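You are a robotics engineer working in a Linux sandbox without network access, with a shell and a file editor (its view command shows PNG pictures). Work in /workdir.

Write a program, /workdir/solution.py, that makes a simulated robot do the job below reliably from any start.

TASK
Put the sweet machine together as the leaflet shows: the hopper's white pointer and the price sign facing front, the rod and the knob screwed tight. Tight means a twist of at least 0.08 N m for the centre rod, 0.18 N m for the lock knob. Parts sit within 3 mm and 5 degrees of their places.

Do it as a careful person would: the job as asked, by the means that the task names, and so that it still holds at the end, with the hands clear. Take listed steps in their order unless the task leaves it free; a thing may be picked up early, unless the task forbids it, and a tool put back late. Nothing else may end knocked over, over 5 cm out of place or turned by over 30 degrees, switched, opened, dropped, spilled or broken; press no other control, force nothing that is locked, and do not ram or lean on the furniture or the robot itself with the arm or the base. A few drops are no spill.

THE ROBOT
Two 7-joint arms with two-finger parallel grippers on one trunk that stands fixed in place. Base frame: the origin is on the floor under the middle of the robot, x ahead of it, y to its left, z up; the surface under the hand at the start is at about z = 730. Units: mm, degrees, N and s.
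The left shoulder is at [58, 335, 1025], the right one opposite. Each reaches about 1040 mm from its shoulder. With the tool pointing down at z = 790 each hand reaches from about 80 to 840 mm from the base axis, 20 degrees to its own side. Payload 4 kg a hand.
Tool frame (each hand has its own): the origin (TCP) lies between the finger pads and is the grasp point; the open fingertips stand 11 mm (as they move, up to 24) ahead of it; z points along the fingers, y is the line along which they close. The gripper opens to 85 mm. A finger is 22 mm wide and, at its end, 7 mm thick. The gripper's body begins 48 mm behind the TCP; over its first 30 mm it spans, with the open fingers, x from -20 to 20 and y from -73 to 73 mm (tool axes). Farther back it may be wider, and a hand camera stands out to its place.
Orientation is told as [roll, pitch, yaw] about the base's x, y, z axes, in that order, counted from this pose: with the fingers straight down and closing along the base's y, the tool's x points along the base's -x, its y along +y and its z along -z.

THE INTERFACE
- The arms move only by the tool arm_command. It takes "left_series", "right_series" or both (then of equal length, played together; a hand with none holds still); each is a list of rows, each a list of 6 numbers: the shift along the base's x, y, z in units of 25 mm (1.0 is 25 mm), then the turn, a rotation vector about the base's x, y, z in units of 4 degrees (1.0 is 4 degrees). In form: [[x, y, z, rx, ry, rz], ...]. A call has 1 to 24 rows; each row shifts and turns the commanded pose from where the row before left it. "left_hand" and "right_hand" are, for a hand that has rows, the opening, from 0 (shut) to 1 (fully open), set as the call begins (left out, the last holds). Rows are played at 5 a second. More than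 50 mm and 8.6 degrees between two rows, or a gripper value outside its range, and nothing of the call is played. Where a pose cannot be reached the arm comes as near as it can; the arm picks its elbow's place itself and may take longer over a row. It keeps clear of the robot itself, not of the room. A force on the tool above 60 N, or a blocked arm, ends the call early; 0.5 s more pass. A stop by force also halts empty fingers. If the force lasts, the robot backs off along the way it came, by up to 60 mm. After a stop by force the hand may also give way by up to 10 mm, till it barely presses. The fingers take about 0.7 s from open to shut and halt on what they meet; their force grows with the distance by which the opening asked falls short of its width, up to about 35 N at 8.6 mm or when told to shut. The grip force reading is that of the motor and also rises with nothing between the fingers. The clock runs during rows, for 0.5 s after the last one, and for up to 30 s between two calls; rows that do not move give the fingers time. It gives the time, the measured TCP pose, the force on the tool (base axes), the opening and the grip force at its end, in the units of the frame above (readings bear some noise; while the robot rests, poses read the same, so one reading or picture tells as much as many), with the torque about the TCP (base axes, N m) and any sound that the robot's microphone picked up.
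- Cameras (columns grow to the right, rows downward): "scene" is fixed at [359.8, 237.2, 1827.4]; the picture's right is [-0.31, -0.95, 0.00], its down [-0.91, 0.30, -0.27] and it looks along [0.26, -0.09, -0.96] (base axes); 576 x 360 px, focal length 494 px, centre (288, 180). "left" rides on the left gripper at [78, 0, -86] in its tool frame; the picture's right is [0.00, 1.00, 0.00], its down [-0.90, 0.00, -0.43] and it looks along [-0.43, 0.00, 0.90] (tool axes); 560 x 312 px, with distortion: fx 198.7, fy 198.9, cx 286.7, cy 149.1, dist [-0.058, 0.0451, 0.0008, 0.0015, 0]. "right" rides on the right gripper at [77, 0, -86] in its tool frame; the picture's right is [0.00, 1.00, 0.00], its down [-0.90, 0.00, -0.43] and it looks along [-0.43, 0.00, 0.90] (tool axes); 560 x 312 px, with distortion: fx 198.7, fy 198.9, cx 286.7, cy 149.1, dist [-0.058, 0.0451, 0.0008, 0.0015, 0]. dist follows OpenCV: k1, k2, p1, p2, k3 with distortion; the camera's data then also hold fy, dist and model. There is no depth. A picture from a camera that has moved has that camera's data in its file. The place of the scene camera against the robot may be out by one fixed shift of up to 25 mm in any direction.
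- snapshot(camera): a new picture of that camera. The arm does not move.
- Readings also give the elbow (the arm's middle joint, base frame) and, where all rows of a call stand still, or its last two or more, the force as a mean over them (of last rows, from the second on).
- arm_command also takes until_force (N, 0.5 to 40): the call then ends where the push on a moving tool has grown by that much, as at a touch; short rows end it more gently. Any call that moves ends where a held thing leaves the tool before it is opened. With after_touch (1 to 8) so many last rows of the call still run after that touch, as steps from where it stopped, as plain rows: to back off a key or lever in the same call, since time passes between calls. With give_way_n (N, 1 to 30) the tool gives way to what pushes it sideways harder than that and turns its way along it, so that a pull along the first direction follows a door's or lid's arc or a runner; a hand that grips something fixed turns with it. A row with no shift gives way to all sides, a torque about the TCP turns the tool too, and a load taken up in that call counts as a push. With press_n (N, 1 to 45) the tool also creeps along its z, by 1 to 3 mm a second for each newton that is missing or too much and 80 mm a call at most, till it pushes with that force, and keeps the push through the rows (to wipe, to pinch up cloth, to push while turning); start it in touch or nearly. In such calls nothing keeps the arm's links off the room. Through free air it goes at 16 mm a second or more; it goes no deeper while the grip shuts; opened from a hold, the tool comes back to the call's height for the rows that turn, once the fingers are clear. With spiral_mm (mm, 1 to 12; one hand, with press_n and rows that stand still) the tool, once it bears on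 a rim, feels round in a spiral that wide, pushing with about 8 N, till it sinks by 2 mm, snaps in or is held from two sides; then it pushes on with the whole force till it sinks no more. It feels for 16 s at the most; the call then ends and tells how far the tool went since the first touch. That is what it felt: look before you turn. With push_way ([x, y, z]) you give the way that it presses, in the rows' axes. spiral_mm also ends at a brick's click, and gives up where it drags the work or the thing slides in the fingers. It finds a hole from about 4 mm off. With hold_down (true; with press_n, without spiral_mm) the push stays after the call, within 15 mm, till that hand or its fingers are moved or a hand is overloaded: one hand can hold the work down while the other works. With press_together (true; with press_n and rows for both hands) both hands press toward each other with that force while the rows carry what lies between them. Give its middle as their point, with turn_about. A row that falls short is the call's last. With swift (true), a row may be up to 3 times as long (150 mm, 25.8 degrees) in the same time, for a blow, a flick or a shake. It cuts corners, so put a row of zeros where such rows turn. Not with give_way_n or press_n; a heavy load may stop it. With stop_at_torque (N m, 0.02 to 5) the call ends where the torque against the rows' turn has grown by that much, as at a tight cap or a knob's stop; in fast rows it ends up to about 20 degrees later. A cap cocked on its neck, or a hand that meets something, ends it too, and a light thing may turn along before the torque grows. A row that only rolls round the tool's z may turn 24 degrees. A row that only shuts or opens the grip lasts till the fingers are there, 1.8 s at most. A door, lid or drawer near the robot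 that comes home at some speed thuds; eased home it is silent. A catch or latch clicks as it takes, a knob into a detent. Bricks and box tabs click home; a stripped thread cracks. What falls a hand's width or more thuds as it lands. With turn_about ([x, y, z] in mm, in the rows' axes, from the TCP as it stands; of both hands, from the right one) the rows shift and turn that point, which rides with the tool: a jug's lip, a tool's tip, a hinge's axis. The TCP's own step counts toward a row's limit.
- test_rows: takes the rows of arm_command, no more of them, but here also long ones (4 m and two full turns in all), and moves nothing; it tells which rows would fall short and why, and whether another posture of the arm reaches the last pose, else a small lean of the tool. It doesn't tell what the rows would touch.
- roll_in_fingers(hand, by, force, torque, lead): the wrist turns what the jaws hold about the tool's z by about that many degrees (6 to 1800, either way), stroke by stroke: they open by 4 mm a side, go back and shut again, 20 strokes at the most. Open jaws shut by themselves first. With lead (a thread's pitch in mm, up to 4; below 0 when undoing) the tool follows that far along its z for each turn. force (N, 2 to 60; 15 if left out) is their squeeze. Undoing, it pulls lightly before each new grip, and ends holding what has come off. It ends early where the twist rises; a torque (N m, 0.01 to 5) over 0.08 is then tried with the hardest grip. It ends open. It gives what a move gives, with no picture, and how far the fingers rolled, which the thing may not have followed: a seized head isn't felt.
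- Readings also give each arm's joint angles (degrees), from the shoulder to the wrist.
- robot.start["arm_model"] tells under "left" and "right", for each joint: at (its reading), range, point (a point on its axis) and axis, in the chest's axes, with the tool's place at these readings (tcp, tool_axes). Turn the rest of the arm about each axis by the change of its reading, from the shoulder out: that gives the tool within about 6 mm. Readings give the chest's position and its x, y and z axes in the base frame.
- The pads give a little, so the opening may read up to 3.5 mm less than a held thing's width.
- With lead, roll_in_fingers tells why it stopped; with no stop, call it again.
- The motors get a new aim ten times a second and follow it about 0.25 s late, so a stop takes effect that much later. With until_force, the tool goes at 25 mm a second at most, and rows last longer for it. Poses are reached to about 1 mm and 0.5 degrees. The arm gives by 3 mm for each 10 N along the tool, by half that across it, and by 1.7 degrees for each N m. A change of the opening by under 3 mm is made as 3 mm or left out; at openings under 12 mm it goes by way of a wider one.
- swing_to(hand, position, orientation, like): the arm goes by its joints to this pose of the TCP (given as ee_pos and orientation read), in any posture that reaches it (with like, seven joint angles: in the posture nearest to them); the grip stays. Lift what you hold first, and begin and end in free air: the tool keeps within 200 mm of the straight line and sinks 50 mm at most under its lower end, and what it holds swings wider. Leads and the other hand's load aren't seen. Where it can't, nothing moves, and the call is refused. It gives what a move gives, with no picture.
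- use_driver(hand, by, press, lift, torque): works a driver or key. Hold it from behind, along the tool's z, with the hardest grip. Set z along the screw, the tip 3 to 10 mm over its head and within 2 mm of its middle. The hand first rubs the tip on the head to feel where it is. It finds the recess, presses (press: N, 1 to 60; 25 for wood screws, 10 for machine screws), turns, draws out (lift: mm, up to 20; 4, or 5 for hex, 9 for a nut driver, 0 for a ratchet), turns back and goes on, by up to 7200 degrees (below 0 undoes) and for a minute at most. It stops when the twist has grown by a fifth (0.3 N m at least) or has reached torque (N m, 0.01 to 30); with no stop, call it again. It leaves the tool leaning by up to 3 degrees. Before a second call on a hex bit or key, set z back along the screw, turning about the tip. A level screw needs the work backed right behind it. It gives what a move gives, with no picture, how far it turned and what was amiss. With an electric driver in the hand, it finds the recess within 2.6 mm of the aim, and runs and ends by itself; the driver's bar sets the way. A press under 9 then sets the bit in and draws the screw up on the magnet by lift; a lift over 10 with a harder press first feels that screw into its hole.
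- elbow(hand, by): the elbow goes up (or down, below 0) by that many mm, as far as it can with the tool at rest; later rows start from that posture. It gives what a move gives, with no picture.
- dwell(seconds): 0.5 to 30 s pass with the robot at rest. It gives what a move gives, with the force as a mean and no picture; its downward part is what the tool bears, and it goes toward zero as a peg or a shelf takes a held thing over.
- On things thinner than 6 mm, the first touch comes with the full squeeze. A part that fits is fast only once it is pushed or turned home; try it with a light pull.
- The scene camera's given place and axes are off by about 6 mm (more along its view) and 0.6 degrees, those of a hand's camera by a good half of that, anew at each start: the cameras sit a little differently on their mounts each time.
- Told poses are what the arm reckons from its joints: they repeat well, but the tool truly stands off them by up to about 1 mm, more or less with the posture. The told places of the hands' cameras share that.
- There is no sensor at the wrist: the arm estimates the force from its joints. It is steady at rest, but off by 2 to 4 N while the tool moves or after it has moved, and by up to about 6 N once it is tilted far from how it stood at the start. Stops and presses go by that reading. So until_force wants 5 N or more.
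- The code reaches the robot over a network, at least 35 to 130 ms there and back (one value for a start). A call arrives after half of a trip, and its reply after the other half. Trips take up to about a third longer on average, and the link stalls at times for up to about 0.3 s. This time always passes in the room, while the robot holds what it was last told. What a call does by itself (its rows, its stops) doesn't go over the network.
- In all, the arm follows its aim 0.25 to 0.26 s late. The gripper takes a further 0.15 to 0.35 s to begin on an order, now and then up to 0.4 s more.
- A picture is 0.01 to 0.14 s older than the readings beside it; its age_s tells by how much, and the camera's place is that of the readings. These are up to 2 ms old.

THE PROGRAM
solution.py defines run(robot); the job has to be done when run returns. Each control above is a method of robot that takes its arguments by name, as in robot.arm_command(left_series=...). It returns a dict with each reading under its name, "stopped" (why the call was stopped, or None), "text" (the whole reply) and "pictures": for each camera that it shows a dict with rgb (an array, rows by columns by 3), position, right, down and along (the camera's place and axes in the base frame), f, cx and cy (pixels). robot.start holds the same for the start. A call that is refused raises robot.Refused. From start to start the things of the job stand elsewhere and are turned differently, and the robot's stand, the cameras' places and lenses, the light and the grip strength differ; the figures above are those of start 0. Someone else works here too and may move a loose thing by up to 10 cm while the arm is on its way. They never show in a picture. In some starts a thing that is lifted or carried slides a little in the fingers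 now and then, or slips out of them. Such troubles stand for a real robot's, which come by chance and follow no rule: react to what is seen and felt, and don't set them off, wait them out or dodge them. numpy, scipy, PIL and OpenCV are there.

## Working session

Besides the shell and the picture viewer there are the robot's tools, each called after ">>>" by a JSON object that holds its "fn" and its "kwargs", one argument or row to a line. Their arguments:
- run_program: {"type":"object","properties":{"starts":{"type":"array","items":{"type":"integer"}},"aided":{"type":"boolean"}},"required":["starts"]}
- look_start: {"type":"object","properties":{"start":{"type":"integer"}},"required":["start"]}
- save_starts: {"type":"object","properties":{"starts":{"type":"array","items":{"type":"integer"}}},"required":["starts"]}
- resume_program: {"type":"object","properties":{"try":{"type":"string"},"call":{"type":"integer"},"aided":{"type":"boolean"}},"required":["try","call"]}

Start 0 reads:
t: 0.0
left_ee_pos: [452.6, 300.2, 1037.4]
left_orientation: [0.0, 0.1, -0.1]
left_contact_force: [0.0, 0.0, 0.0]
left_moment: [0.0, 0.0, 0.0]
left_opening: 85.1
left_grasp_force: 0.1
left_joint angles: [-22.8, 15.9, -35.1, 92.8, 9.4, 74.4, 166.3]
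left_elbow: [160.0, 379.0, 1430.8]
right_ee_pos: [451.8, -86.5, 1083.5]
right_orientation: [0.0, 0.0, -0.1]
right_contact_force: [0.0, 0.0, 0.0]
right_moment: [0.0, 0.0, 0.0]
right_opening: 85.1
right_grasp_force: 0.1
right_joint angles: [17.1, 22.4, -23.0, 73.5, 8.6, 85.8, 140.8]
right_elbow: [212.0, -289.0, 1415.1]
chest position: [-0.1, 0.0, 1024.9]
chest axes: [[1.0, -0.0002, 0.0], [0.0002, 1.0, 0.0], [0.0, 0.0, 1.0]]
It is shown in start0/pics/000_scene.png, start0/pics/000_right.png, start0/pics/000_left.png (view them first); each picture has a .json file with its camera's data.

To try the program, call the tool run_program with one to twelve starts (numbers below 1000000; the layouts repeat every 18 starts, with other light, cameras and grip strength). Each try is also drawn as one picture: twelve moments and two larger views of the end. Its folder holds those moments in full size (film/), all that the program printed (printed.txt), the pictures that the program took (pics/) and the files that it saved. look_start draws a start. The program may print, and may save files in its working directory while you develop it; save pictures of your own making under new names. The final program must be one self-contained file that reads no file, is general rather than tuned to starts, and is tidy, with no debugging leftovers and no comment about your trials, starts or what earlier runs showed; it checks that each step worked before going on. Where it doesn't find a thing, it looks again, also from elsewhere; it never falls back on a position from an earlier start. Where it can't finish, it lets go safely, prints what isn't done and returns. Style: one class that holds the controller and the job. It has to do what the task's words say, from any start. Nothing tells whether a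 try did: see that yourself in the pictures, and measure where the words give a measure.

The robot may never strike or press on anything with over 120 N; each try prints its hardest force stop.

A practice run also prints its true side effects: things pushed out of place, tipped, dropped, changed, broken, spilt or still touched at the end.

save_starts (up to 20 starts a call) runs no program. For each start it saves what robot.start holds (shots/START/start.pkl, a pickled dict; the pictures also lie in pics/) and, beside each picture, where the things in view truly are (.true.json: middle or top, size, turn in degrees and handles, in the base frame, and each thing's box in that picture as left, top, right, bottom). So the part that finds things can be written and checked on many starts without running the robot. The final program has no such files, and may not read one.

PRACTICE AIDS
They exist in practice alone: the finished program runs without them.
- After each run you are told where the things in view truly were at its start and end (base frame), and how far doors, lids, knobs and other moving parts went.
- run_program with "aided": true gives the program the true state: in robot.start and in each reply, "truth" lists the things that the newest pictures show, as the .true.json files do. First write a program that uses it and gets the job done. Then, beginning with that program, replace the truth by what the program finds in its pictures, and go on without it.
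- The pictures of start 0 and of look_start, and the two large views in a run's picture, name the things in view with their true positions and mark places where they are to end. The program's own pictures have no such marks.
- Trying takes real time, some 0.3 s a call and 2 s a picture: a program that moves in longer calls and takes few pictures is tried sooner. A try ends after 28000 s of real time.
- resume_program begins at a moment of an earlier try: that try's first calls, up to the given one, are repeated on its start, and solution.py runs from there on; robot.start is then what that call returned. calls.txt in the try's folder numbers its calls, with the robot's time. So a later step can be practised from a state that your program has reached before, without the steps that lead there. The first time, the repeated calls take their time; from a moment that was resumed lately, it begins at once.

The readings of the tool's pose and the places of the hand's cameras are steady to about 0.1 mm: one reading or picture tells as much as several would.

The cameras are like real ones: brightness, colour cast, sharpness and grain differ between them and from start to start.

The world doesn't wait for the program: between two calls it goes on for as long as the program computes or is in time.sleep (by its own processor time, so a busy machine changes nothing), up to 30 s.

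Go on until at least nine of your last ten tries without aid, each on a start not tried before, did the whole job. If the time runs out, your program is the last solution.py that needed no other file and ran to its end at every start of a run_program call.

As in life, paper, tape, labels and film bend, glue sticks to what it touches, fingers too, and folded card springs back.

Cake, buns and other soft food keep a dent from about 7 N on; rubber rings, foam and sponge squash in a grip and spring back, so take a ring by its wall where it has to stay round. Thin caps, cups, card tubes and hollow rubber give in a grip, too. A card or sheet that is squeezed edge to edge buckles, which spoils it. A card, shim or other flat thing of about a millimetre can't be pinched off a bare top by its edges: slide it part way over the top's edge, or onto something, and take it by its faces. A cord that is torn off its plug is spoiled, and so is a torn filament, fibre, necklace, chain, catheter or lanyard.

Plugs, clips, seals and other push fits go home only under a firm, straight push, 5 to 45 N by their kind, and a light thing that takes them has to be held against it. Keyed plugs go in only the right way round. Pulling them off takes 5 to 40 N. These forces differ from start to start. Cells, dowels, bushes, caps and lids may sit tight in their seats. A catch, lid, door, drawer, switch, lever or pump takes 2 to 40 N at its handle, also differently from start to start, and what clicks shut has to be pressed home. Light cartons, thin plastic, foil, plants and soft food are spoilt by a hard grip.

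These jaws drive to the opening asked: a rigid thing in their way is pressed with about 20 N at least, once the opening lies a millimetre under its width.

```bash
cd /workdir; ls -laR . | head -50; cat start0/pics/*.json; nproc; python3 -V
```

```text
.:
total 16
drwxr-xr-x  4 agent agent 4096 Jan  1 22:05 .
drwxr-xr-x 22 root  root  4096 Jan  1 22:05 ..
drwxr-xr-x  2 agent agent 4096 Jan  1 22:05 pics
drwxr-xr-x  3 agent agent 4096 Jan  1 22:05 start0

./pics:
total 8
drwxr-xr-x 2 agent agent 4096 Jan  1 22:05 .
drwxr-xr-x 4 agent agent 4096 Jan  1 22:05 ..

./start0:
total 12
drwxr-xr-x 3 agent agent 4096 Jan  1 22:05 .
drwxr-xr-x 4 agent agent 4096 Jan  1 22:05 ..
drwxr-xr-x 2 agent agent 4096 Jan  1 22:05 pics

./start0/pics:
total 848
drwxr-xr-x 2 agent agent   4096 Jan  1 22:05 .
drwxr-xr-x 3 agent agent   4096 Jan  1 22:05 ..
-rw-r--r-- 1 agent agent    272 Jan  1  1970 000_left.json
-rw-r--r-- 1 agent agent 263289 Jan  1  1970 000_left.png
-rw-r--r-- 1 agent agent    271 Jan  1  1970 000_right.json
-rw-r--r-- 1 agent agent 243709 Jan  1  1970 000_right.png
-rw-r--r-- 1 agent agent    197 Jan  1  1970 000_scene.json
-rw-r--r-- 1 agent agent 332127 Jan  1  1970 000_scene.png
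{"position": [375.0, 299.7, 1123.0], "right": [0.0023, 1.0, -0.0007], "down": [0.9036, -0.0019, 0.4285], "along": [0.4285, -0.0016, -0.9036], "f": 198.7, "cx": 286.7, "cy": 149.1, "fy": 198.9, "dist": [-0.058, 0.0451, 0.0008, 0.0015, 0], "model": "radial", "age_s": 0.089}{"position": [375.0, -86.9, 1168.3], "right": [0.0018, 1.0, -0.0002], "down": [0.9027, -0.0016, 0.4302], "along": [0.4302, -0.001, -0.9027], "f": 198.7, "cx": 286.7, "cy": 149.1, "fy": 198.9, "dist": [-0.058, 0.0451, 0.0008, 0.0015, 0], "model": "radial", "age_s": 0.075}{"position": [359.8, 237.2, 1827.4], "right": [-0.3127, -0.9499, 0.0], "down": [-0.9135, 0.3007, -0.2741], "along": [0.2604, -0.0857, -0.9617], "f": 494.5, "cx": 288.0, "cy": 180.0, "age_s": 0.083}2
Python 3.13.15
```

View /workdir/start0/pics/000_scene.png

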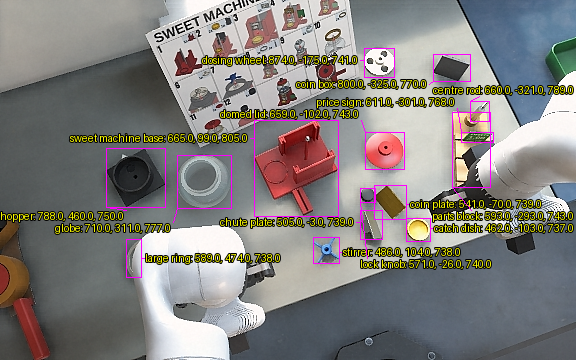

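View /workdir/start0/pics/000_right.png

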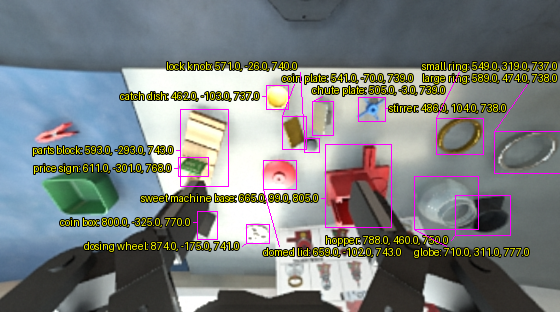

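View /workdir/start0/pics/000_left.png

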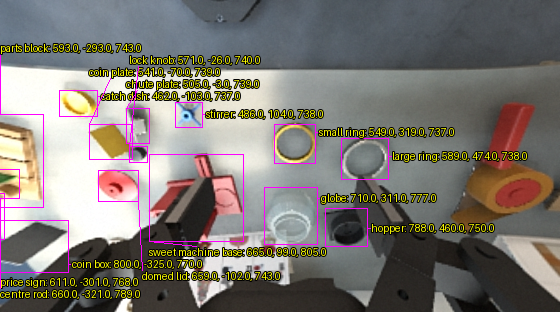

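>>> {"fn": "save_starts", "kwargs": {
  "starts": [0,1,2,3,4,5,6,7,8,9,10,11,12,13,14,15,16,17]
}}

```text
shots/0: start.pkl, pics/000_scene.true.json, pics/000_right.true.json, pics/000_left.true.json
shots/1: start.pkl, pics/000_scene.true.json, pics/000_right.true.json, pics/000_left.true.json
shots/2: start.pkl, pics/000_scene.true.json, pics/000_right.true.json, pics/000_left.true.json
shots/3: start.pkl, pics/000_scene.true.json, pics/000_right.true.json, pics/000_left.true.json
shots/4: start.pkl, pics/000_scene.true.json, pics/000_right.true.json, pics/000_left.true.json
shots/5: start.pkl, pics/000_scene.true.json, pics/000_right.true.json, pics/000_left.true.json
shots/6: start.pkl, pics/000_scene.true.json, pics/000_right.true.json, pics/000_left.true.json
shots/7: start.pkl, pics/000_scene.true.json, pics/000_right.true.json, pics/000_left.true.json
shots/8: start.pkl, pics/000_scene.true.json, pics/000_right.true.json, pics/000_left.true.json
shots/9: start.pkl, pics/000_scene.true.json, pics/000_right.true.json, pics/000_left.true.json
shots/10: start.pkl, pics/000_scene.true.json, pics/000_right.true.json, pics/000_left.true.json
shots/11: start.pkl, pics/000_scene.true.json, pics/000_right.true.json, pics/000_left.true.json
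shots/12: start.pkl, pics/000_scene.true.json, pics/000_right.true.json, pics/000_left.true.json
shots/13: start.pkl, pics/000_scene.true.json, pics/000_right.true.json, pics/000_left.true.json
shots/14: start.pkl, pics/000_scene.true.json, pics/000_right.true.json, pics/000_left.true.json
shots/15: start.pkl, pics/000_scene.true.json, pics/000_right.true.json, pics/000_left.true.json
shots/16: start.pkl, pics/000_scene.true.json, pics/000_right.true.json, pics/000_left.true.json
shots/17: start.pkl, pics/000_scene.true.json, pics/000_right.true.json, pics/000_left.true.json
```

>>> {"fn": "look_start", "kwargs": {
  "start": 1
}}

```text
t: 0.0
left_ee_pos: [503.7, 203.1, 1041.6]
left_orientation: [0.0, 0.0, 0.0]
left_contact_force: [0.0, 0.0, 0.0]
left_moment: [0.0, 0.0, 0.0]
left_opening: 85.3
left_grasp_force: 0.0
left_joint angles: [-5.7, 25.1, -33.6, 79.6, 13.8, 79.5, 152.0]
left_elbow: [234.0, 354.1, 1407.0]
right_ee_pos: [508.2, -192.5, 1019.4]
right_orientation: [0.0, 0.0, 0.0]
right_contact_force: [0.0, 0.0, 0.0]
right_moment: [0.0, 0.0, 0.0]
right_opening: 85.3
right_grasp_force: 0.1
right_joint angles: [-13.3, 31.5, -50.9, 80.8, 24.4, 79.0, 142.0]
right_elbow: [268.0, -386.8, 1386.0]
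chest position: [-0.1, -0.1, 1025.0]
chest axes: [[1.0, 0.0, 0.0], [0.0, 1.0, 0.0], [0.0, 0.0, 1.0]]
pictures: runs/002_start1/pics/000_scene.png, runs/002_start1/pics/000_right.png, runs/002_start1/pics/000_left.png
```

```bash
cd /workdir; ls -R runs shots/0; cat shots/0/pics/000_scene.true.json; echo; cat shots/0/pics/000_left.true.json; python3 -c "
import pickle
d=pickle.load(open('shots/0/start.pkl','rb'))
for k,v in d.items():
    if k=='pictures':
        for c,p in v.items(): print(c,{a:(b.shape if a=='rgb' else b) for a,b in p.items()})
    else: print(k,repr(v))
"; pip list 2>/dev/null
```

```text
runs:
002_start1

runs/002_start1:
pics

runs/002_start1/pics:
000_left.json
000_left.png
000_right.json
000_right.png
000_scene.json
000_scene.png

shots/0:
pics
start.pkl

shots/0/pics:
000_left.json
000_left.png
000_left.true.json
000_right.json
000_right.png
000_right.true.json
000_scene.json
000_scene.png
000_scene.true.json
{"time_s": 0.0, "things": [{"name": "sweet machine base", "centre": [665.0, 99.0, 805.0], "size": [172.0, 162.0, 150.0], "yaw": -173.0, "tilt": 0, "foot_top_z": [730.0, 880.0], "box": [254, 120, 338, 216]}, {"name": "coin box", "centre": [800.0, -325.0, 770.0], "size": [65.0, 33.0, 81.0], "yaw": 51.0, "tilt": 0, "foot_top_z": [730.0, 811.0], "box": [433, 54, 470, 81]}, {"name": "catch dish", "centre": [462.0, -103.0, 737.0], "size": [48.0, 48.0, 14.0], "yaw": 47.0, "tilt": 0, "foot_top_z": [730.0, 744.0], "box": [406, 218, 430, 241]}, {"name": "chute plate", "centre": [505.0, -3.0, 739.0], "size": [65.0, 26.0, 38.0], "yaw": 178.0, "tilt": 38, "foot_top_z": [716.0, 762.0], "box": [360, 210, 382, 239]}, {"name": "coin plate", "centre": [541.0, -70.0, 739.0], "size": [65.0, 17.0, 42.0], "yaw": -162.0, "tilt": 126, "foot_top_z": [719.0, 758.0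], "box": [374, 185, 406, 219]}, {"name": "price sign", "centre": [611.0, -301.0, 768.0], "size": [50.0, 3.0, 62.0], "yaw": -112.0, "tilt": 0, "foot_top_z": [737.0, 799.0], "box": [461, 132, 493, 142]}, {"name": "hopper", "centre": [788.0, 460.0, 750.0], "size": [100.0, 114.0, 41.0], "yaw": 103.0, "tilt": 0, "foot_top_z": [730.0, 771.0], "box": [106, 148, 165, 207]}, {"name": "dosing wheel", "centre": [874.0, -175.0, 741.0], "size": [72.0, 72.0, 22.0], "yaw": -170.0, "tilt": 0, "foot_top_z": [730.0, 752.0], "box": [364, 48, 394, 77]}, {"name": "stirrer", "centre": [486.0, 104.0, 738.0], "size": [66.0, 66.0, 16.0], "yaw": 128.0, "tilt": 0, "foot_top_z": [730.0, 746.0], "box": [313, 237, 339, 263]}, {"name": "large ring", "centre": [589.0, 474.0, 738.0], "size": [100.0, 100.0, 16.0], "yaw": -148.0, "tilt": 0, "foot_top_z": [730.0, 746.0], "box": [126, 239, 141, 277]}, {"name": "globe", "centre": [710.0, 311.0, 777.0], "size": [118.0, 118.0, 95.0], "yaw": 10.0, "tilt": 0, "foot_top_z": [730.0, 825.0], "box": [177, 155, 231, 208]}, {"name": "small ring", "centre": [549.0, 319.0, 737.0], "size": [88.0, 88.0, 14.0], "yaw": -121.0, "tilt": 0, "foot_top_z": [730.0, 744.0]}, {"name": "domed lid", "centre": [659.0, -102.0, 743.0], "size": [88.0, 88.0, 27.0], "yaw": -94.0, "tilt": 0, "foot_top_z": [730.0, 757.0], "box": [365, 132, 404, 169]}, {"name": "centre rod", "centre": [660.0, -321.0, 789.0], "size": [16.0, 14.0, 105.0], "yaw": -112.0, "tilt": 0, "foot_top_z": [737.0, 842.0], "box": [470, 101, 489, 121]}, {"name": "lock knob", "centre": [571.0, -26.0, 740.0], "size": [30.0, 30.0, 20.0], "yaw": -78.0, "tilt": 0, "foot_top_z": [730.0, 750.0], "box": [360, 188, 375, 202]}, {"name": "parts block", "centre": [593.0, -293.0, 743.0], "size": [80.0, 190.0, 27.0], "yaw": -112.0, "tilt":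 0, "foot_top_z": [730.0, 757.0], "box": [452, 112, 490, 187]}]}
{"time_s": 0.0, "things": [{"name": "sweet machine base", "centre": [665.0, 99.0, 805.0], "size": [172.0, 162.0, 150.0], "yaw": -173.0, "tilt": 0, "foot_top_z": [730.0, 880.0], "box": [149, 154, 243, 241]}, {"name": "coin box", "centre": [800.0, -325.0, 770.0], "size": [65.0, 33.0, 81.0], "yaw": 51.0, "tilt": 0, "foot_top_z": [730.0, 811.0], "box": [-29, 220, 68, 272]}, {"name": "catch dish", "centre": [462.0, -103.0, 737.0], "size": [48.0, 48.0, 14.0], "yaw": 47.0, "tilt": 0, "foot_top_z": [730.0, 744.0], "box": [59, 90, 97, 116]}, {"name": "chute plate", "centre": [505.0, -3.0, 739.0], "size": [65.0, 26.0, 38.0], "yaw": 178.0, "tilt": 38, "foot_top_z": [716.0, 762.0], "box": [126, 108, 149, 143]}, {"name": "coin plate", "centre": [541.0, -70.0, 739.0], "size": [65.0, 17.0, 42.0], "yaw": -162.0, "tilt": 126, "foot_top_z": [719.0, 758.0], "box": [89, 124, 132, 159]}, {"name": "price sign", "centre": [611.0, -301.0, 768.0], "size": [50.0, 3.0, 62.0], "yaw": -112.0, "tilt": 0, "foot_top_z": [737.0, 799.0], "box": [-82, 169, 19, 198]}, {"name": "hopper", "centre": [788.0, 460.0, 750.0], "size": [100.0, 114.0, 41.0], "yaw": 103.0, "tilt": 0, "foot_top_z": [730.0, 771.0], "box": [325, 208, 367, 246]}, {"name": "dosing wheel", "centre": [874.0, -175.0, 741.0], "size": [72.0, 72.0, 22.0], "yaw": -170.0, "tilt": 0, "foot_top_z": [730.0, 752.0]}, {"name": "stirrer", "centre": [486.0, 104.0, 738.0], "size": [66.0, 66.0, 16.0], "yaw": 128.0, "tilt": 0, "foot_top_z": [730.0, 746.0], "box": [175, 102, 202, 127]}, {"name": "large ring", "centre": [589.0, 474.0, 738.0], "size": [100.0, 100.0, 16.0], "yaw": -148.0, "tilt": 0, "foot_top_z": [730.0, 746.0], "box": [341, 138, 388, 179]}, {"name": "globe", "centre": [710.0, 311.0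, 777.0], "size": [118.0, 118.0, 95.0], "yaw": 10.0, "tilt": 0, "foot_top_z": [730.0, 825.0], "box": [264, 187, 317, 244]}, {"name": "small ring", "centre": [549.0, 319.0, 737.0], "size": [88.0, 88.0, 14.0], "yaw": -121.0, "tilt": 0, "foot_top_z": [730.0, 744.0], "box": [274, 124, 315, 163]}, {"name": "domed lid", "centre": [659.0, -102.0, 743.0], "size": [88.0, 88.0, 27.0], "yaw": -94.0, "tilt": 0, "foot_top_z": [730.0, 757.0], "box": [98, 170, 138, 201]}, {"name": "centre rod", "centre": [660.0, -321.0, 789.0], "size": [16.0, 14.0, 105.0], "yaw": -112.0, "tilt": 0, "foot_top_z": [737.0, 842.0], "box": [-112, 193, 4, 239]}, {"name": "lock knob", "centre": [571.0, -26.0, 740.0], "size": [30.0, 30.0, 20.0], "yaw": -78.0, "tilt": 0, "foot_top_z": [730.0, 750.0], "box": [129, 146, 147, 162]}, {"name": "parts block", "centre": [593.0, -293.0, 743.0], "size": [80.0, 190.0, 27.0], "yaw": -112.0, "tilt": 0, "foot_top_z": [730.0, 757.0], "box": [-58, 114, 43, 207]}]}stopped None
text 't: 0.0\nleft_ee_pos: [452.6, 300.2, 1037.4]\nleft_orientation: [0.0, 0.1, -0.1]\nleft_contact_force: [0.0, 0.0, 0.0]\nleft_moment: [0.0, 0.0, 0.0]\nleft_opening: 85.1\nleft_grasp_force: 0.1\nleft_joint angles: [-22.8, 15.9, -35.1, 92.8, 9.4, 74.4, 166.3]\nleft_elbow: [160.0, 379.0, 1430.8]\nright_ee_pos: [451.8, -86.5, 1083.5]\nright_orientation: [0.0, 0.0, -0.1]\nright_contact_force: [0.0, 0.0, 0.0]\nright_moment: [0.0, 0.0, 0.0]\nright_opening: 85.1\nright_grasp_force: 0.1\nright_joint angles: [17.1, 22.4, -23.0, 73.5, 8.6, 85.8, 140.8]\nright_elbow: [212.0, -289.0, 1415.1]\nchest position: [-0.1, 0.0, 1024.9]\nchest axes: [[1.0, -0.0002, 0.0], [0.0002, 1.0, 0.0], [0.0, 0.0, 1.0]]'
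t 0.0
left_ee_pos [452.6, 300.2, 1037.4]
left_orientation [0.0, 0.1, -0.1]
left_contact_force [0.0, 0.0, 0.0]
left_moment [0.0, 0.0, 0.0]
left_opening 85.1
left_grasp_force 0.1
left_joint angles [-22.8, 15.9, -35.1, 92.8, 9.4, 74.4, 166.3]
left_elbow [160.0, 379.0, 1430.8]
right_ee_pos [451.8, -86.5, 1083.5]
right_orientation [0.0, 0.0, -0.1]
right_contact_force [0.0, 0.0, 0.0]
right_moment [0.0, 0.0, 0.0]
right_opening 85.1
right_grasp_force 0.1
right_joint angles [17.1, 22.4, -23.0, 73.5, 8.6, 85.8, 140.8]
right_elbow [212.0, -289.0, 1415.1]
chest position [-0.1, 0.0, 1024.9]
chest axes [[1.0, -0.0002, 0.0], [0.0002, 1.0, 0.0], [0.0, 0.0, 1.0]]
scene {'position': array([ 359.8,  237.2, 1827.4]), 'right': array([-0.3127, -0.9499,  0.    ]), 'down': array([-0.9135,  0.3007, -0.2741]), 'along': array([ 0.2604, -0.0857, -0.9617]), 'f': 494.5, 'cx': 288.0, 'cy': 180.0, 'age_s': 0.083, 'rgb': (360, 576, 3)}
right {'position': array([ 375. ,  -86.9, 1168.3]), 'right': array([ 1.8e-03,  1.0e+00, -2.0e-04]), 'down': array([ 0.9027, -0.0016,  0.4302]), 'along': array([ 0.4302, -0.001 , -0.9027]), 'f': 198.7, 'cx': 286.7, 'cy': 149.1, 'fy': 198.9, 'dist': array([-0.058 ,  0.0451,  0.0008,  0.0015,  0.    ]), 'model': 'radial', 'age_s': 0.075, 'rgb': (312, 560, 3)}
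left {'position': array([ 375. ,  299.7, 1123. ]), 'right': array([ 2.3e-03,  1.0e+00, -7.0e-04]), 'down': array([ 0.9036, -0.0019,  0.4285]), 'along': array([ 0.4285, -0.0016, -0.9036]), 'f': 198.7, 'cx': 286.7, 'cy': 149.1, 'fy': 198.9, 'dist': array([-0.058 ,  0.0451,  0.0008,  0.0015,  0.    ]), 'model': 'radial', 'age_s': 0.089, 'rgb': (312, 560, 3)}
arm_model {'left': {'at': [-22.76, 15.85, -35.07, 92.76, 9.35, 74.43, 166.27], 'range': [[-175.0, 175.0], [-126.0, 126.0], [-175.0, 175.0], [2.0, 145.0], [-175.0, 175.0], [-117.0, 117.0], [-175.0, 175.0]], 'point': [[60.0, 330.0, -128.4], [57.9, 335.0, 0.0], [108.5, 363.1, 202.4], [160.2, 379.1, 405.8], [353.9, 325.0, 350.6], [452.9, 300.5, 322.0], [452.6, 300.3, 154.5]], 'axis': [[0.0, 0.0, -1.0], [-0.3869, 0.9221, 0.0], [0.2519, 0.1057, 0.962], [0.193, 0.9686, -0.157], [0.9351, -0.23, -0.2696], [0.2388, 0.9711, -0.0005], [-0.0013, -0.0002, -1.0]], 'slides': [False, False, False, False, False, False, False], 'tcp': [452.5, 300.3, 12.5], 'tool_axes': [[-1.0, 0.0014, 0.0013], [0.0014, 1.0, -0.0002], [-0.0013, -0.0002, -1.0]]}, 'right': {'at': [17.05, 22.36, -22.99, 73.52, 8.58, 85.77, 140.85], 'range': [[-175.0, 175.0], [-126.0, 126.0], [-175.0, 175.0], [2.0, 145.0], [-175.0, 175.0], [-117.0, 117.0], [-175.0, 175.0]], 'point': [[60.0, -330.0, -128.4], [61.6, -335.1, 0.0], [139.9, -317.8, 194.6], [212.5, -289.4, 390.1], [369.9, -153.3, 375.7], [451.8, -86.5, 368.0], [451.7, -86.4, 200.5]], 'axis': [[0.0, 0.0, 1.0], [-0.2932, 0.956, 0.0], [-0.3636, -0.1115, -0.9248], [-0.6153, 0.7741, 0.1486], [-0.7738, -0.6291, 0.0733], [-0.6309, 0.7759, -0.0002], [-0.0004, -0.0001, 1.0]], 'slides': [False, False, False, False, False, False, False], 'tcp': [451.8, -86.4, 58.5], 'tool_axes': [[-1.0, 0.0007, -0.0004], [0.0007, 1.0, 0.0001],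 [0.0004, 0.0001, -1.0]]}}
```

View /workdir/runs/002_start1/pics/000_scene.png

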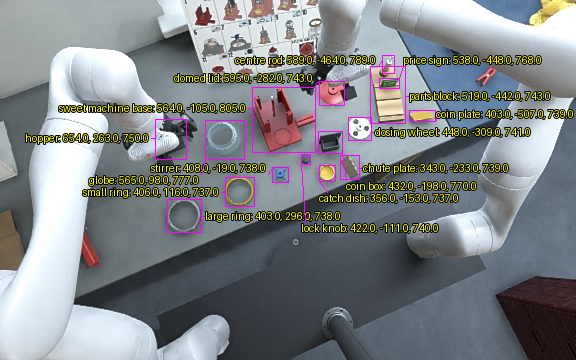

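```bash
cd /workdir; python3 -m pip list 2>/dev/null | head -50; python3 -c "
import cv2, numpy, scipy; print(cv2.__version__, numpy.__version__, scipy.__version__)"; which gcc g++ cc; free -g
mkdir -p tmp; cat > tmp/m.py <<'E'
import pickle, cv2, numpy as np, json
for g in range(3):
    ims=[]
    for s in range(g*6,g*6+6):
        d=pickle.load(open(f'shots/{s}/start.pkl','rb'))
        im=d['pictures']['scene']['rgb'][:,:,::-1].copy()
        im=cv2.resize(im,None,fx=1.5,fy=1.5,interpolation=cv2.INTER_CUBIC)
        cv2.putText(im,str(s),(5,25),0,0.9,(0,0,255),2)
        ims.append(im)
        p=d['pictures']['scene']
        print(s,p['position'],p['along'],p['f'],d['left_ee_pos'],d['right_ee_pos'],d['chest position'], d['pictures']['left']['f'],d['pictures']['left']['cx'])
    cv2.imwrite(f'tmp/sc{g}.png',np.vstack([np.hstack(ims[i*2:i*2+2]) for i in range(3)]))
E
python3 tmp/m.py
```

```text
4.12.0 2.3.5 1.16.1
               total        used        free      shared  buff/cache   available
Mem:               3           0           3           0           0           3
Swap:              0           0           0
0 [ 359.8  237.2 1827.4] [ 0.2604 -0.0857 -0.9617] 494.5 [452.6, 300.2, 1037.4] [451.8, -86.5, 1083.5] [-0.1, 0.0, 1024.9] 198.7 286.7
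1 [ 186.6   64.3 1818.2] [ 0.197  -0.0842 -0.9768] 353.7 [503.7, 203.1, 1041.6] [508.2, -192.5, 1019.4] [-0.1, -0.1, 1025.0] 198.7 286.7
2 [ 217.7  -89.6 1817.1] [ 0.1896  0.1463 -0.9709] 316.6 [456.6, 295.5, 1044.0] [506.6, -196.9, 1040.8] [0.1, -0.1, 1024.7] 198.7 286.7
3 [ 396.9  178.4 1860.5] [ 0.2114 -0.1304 -0.9687] 392.7 [485.4, 244.8, 984.2] [520.5, -155.9, 988.6] [-0.1, 0.1, 1024.6] 198.7 286.7
4 [  61.3  105.  2182.4] [ 0.296  -0.122  -0.9474] 494.5 [443.1, 123.2, 1052.3] [537.1, -328.3, 1002.8] [-0.1, -0.1, 1024.9] 198.7 286.7
5 [ 291.4  119.3 1835.9] [ 0.2874 -0.0121 -0.9577] 489.9 [508.9, 366.7, 1008.2] [531.2, -114.3, 1010.1] [0.1, 0.1, 1024.8] 198.7 286.7
6 [ 192.4 -808.8 1523.9] [ 0.3464  0.5808 -0.7366] 413.0 [530.5, 117.9, 1015.1] [469.3, -274.2, 1054.5] [-0.1, 0.1, 1024.7] 198.7 286.7
7 [  74.6  -19.  1836.1] [ 0.3633 -0.1026 -0.926 ] 485.0 [448.4, 104.9, 1057.5] [515.3, -312.3, 1012.6] [0.0, 0.1, 1024.7] 198.7 286.7
8 [  66.1  -59.2 1816.1] [ 0.3589 -0.0193 -0.9332] 469.8 [514.4, 174.9, 988.5] [477.7, -259.1, 1085.6] [-0.0, -0.0, 1024.8] 198.7 286.7
9 [  22.8  649.5 1522.8] [ 0.5714 -0.446  -0.6889] 451.4 [523.1, 345.9, 1020.4] [519.0, -160.4, 1016.2] [0.1, -0.0, 1024.9] 198.7 286.7
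10 [ 165.2 -154.2 2151.7] [ 0.3211  0.1843 -0.9289] 494.5 [535.6, 276.1, 1007.5] [449.6, -99.5, 1080.1] [0.0, 0.1, 1024.7] 198.7 286.7
11 [   6.3 -182.  2196.6] [ 2.703e-01 -3.000e-04 -9.628e-01] 494.5 [535.5, 94.6, 1020.0] [482.7, -393.5, 1035.9] [0.1, 0.1, 1024.7] 198.7 286.7
12 [  10.2  813.3 1132.3] [ 0.4522 -0.8216 -0.3471] 440.6 [499.9, 213.1, 1036.6] [411.1, -206.1, 1081.8] [-0.1, -0.0, 1024.6] 198.7 286.7
13 [ 281.1 -268.9 1830.2] [ 0.2303  0.2373 -0.9437] 386.7 [508.0, 193.5, 1041.0] [490.3, -235.1, 992.5] [0.2, 0.1, 1025.0] 198.7 286.7
14 [ -11.1 -138.6 2160.7] [ 0.3971  0.0617 -0.9157] 494.5 [453.8, 72.6, 1024.7] [463.4, -284.7, 1072.2] [0.0, 0.0, 1024.8] 198.7 286.7
15 [ 194.8  124.4 1900. ] [ 0.2364 -0.118  -0.9645] 379.8 [481.8, 251.4, 1004.7] [499.5, -213.1, 1016.5] [0.1, -0.0, 1025.0] 198.7 286.7
16 [ -315.2 -1461.1  1445.2] [ 0.5225  0.7843 -0.3345] 494.5 [520.9, 154.2, 1027.8] [512.2, -304.9, 993.7] [-0.2, -0.2, 1024.7] 198.7 286.7
17 [  39.6 -704.4 1398.5] [ 0.4206  0.6819 -0.5984] 359.5 [482.0, 251.1, 990.3] [419.4, -188.7, 1085.0] [0.0, 0.0, 1025.0] 198.7 286.7which: no gcc in (/usr/local/sbin:/usr/local/bin:/usr/sbin:/usr/bin:/sbin:/bin)
which: no g++ in (/usr/local/sbin:/usr/local/bin:/usr/sbin:/usr/bin:/sbin:/bin)
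which: no cc in (/usr/local/sbin:/usr/local/bin:/usr/sbin:/usr/bin:/sbin:/bin)
```

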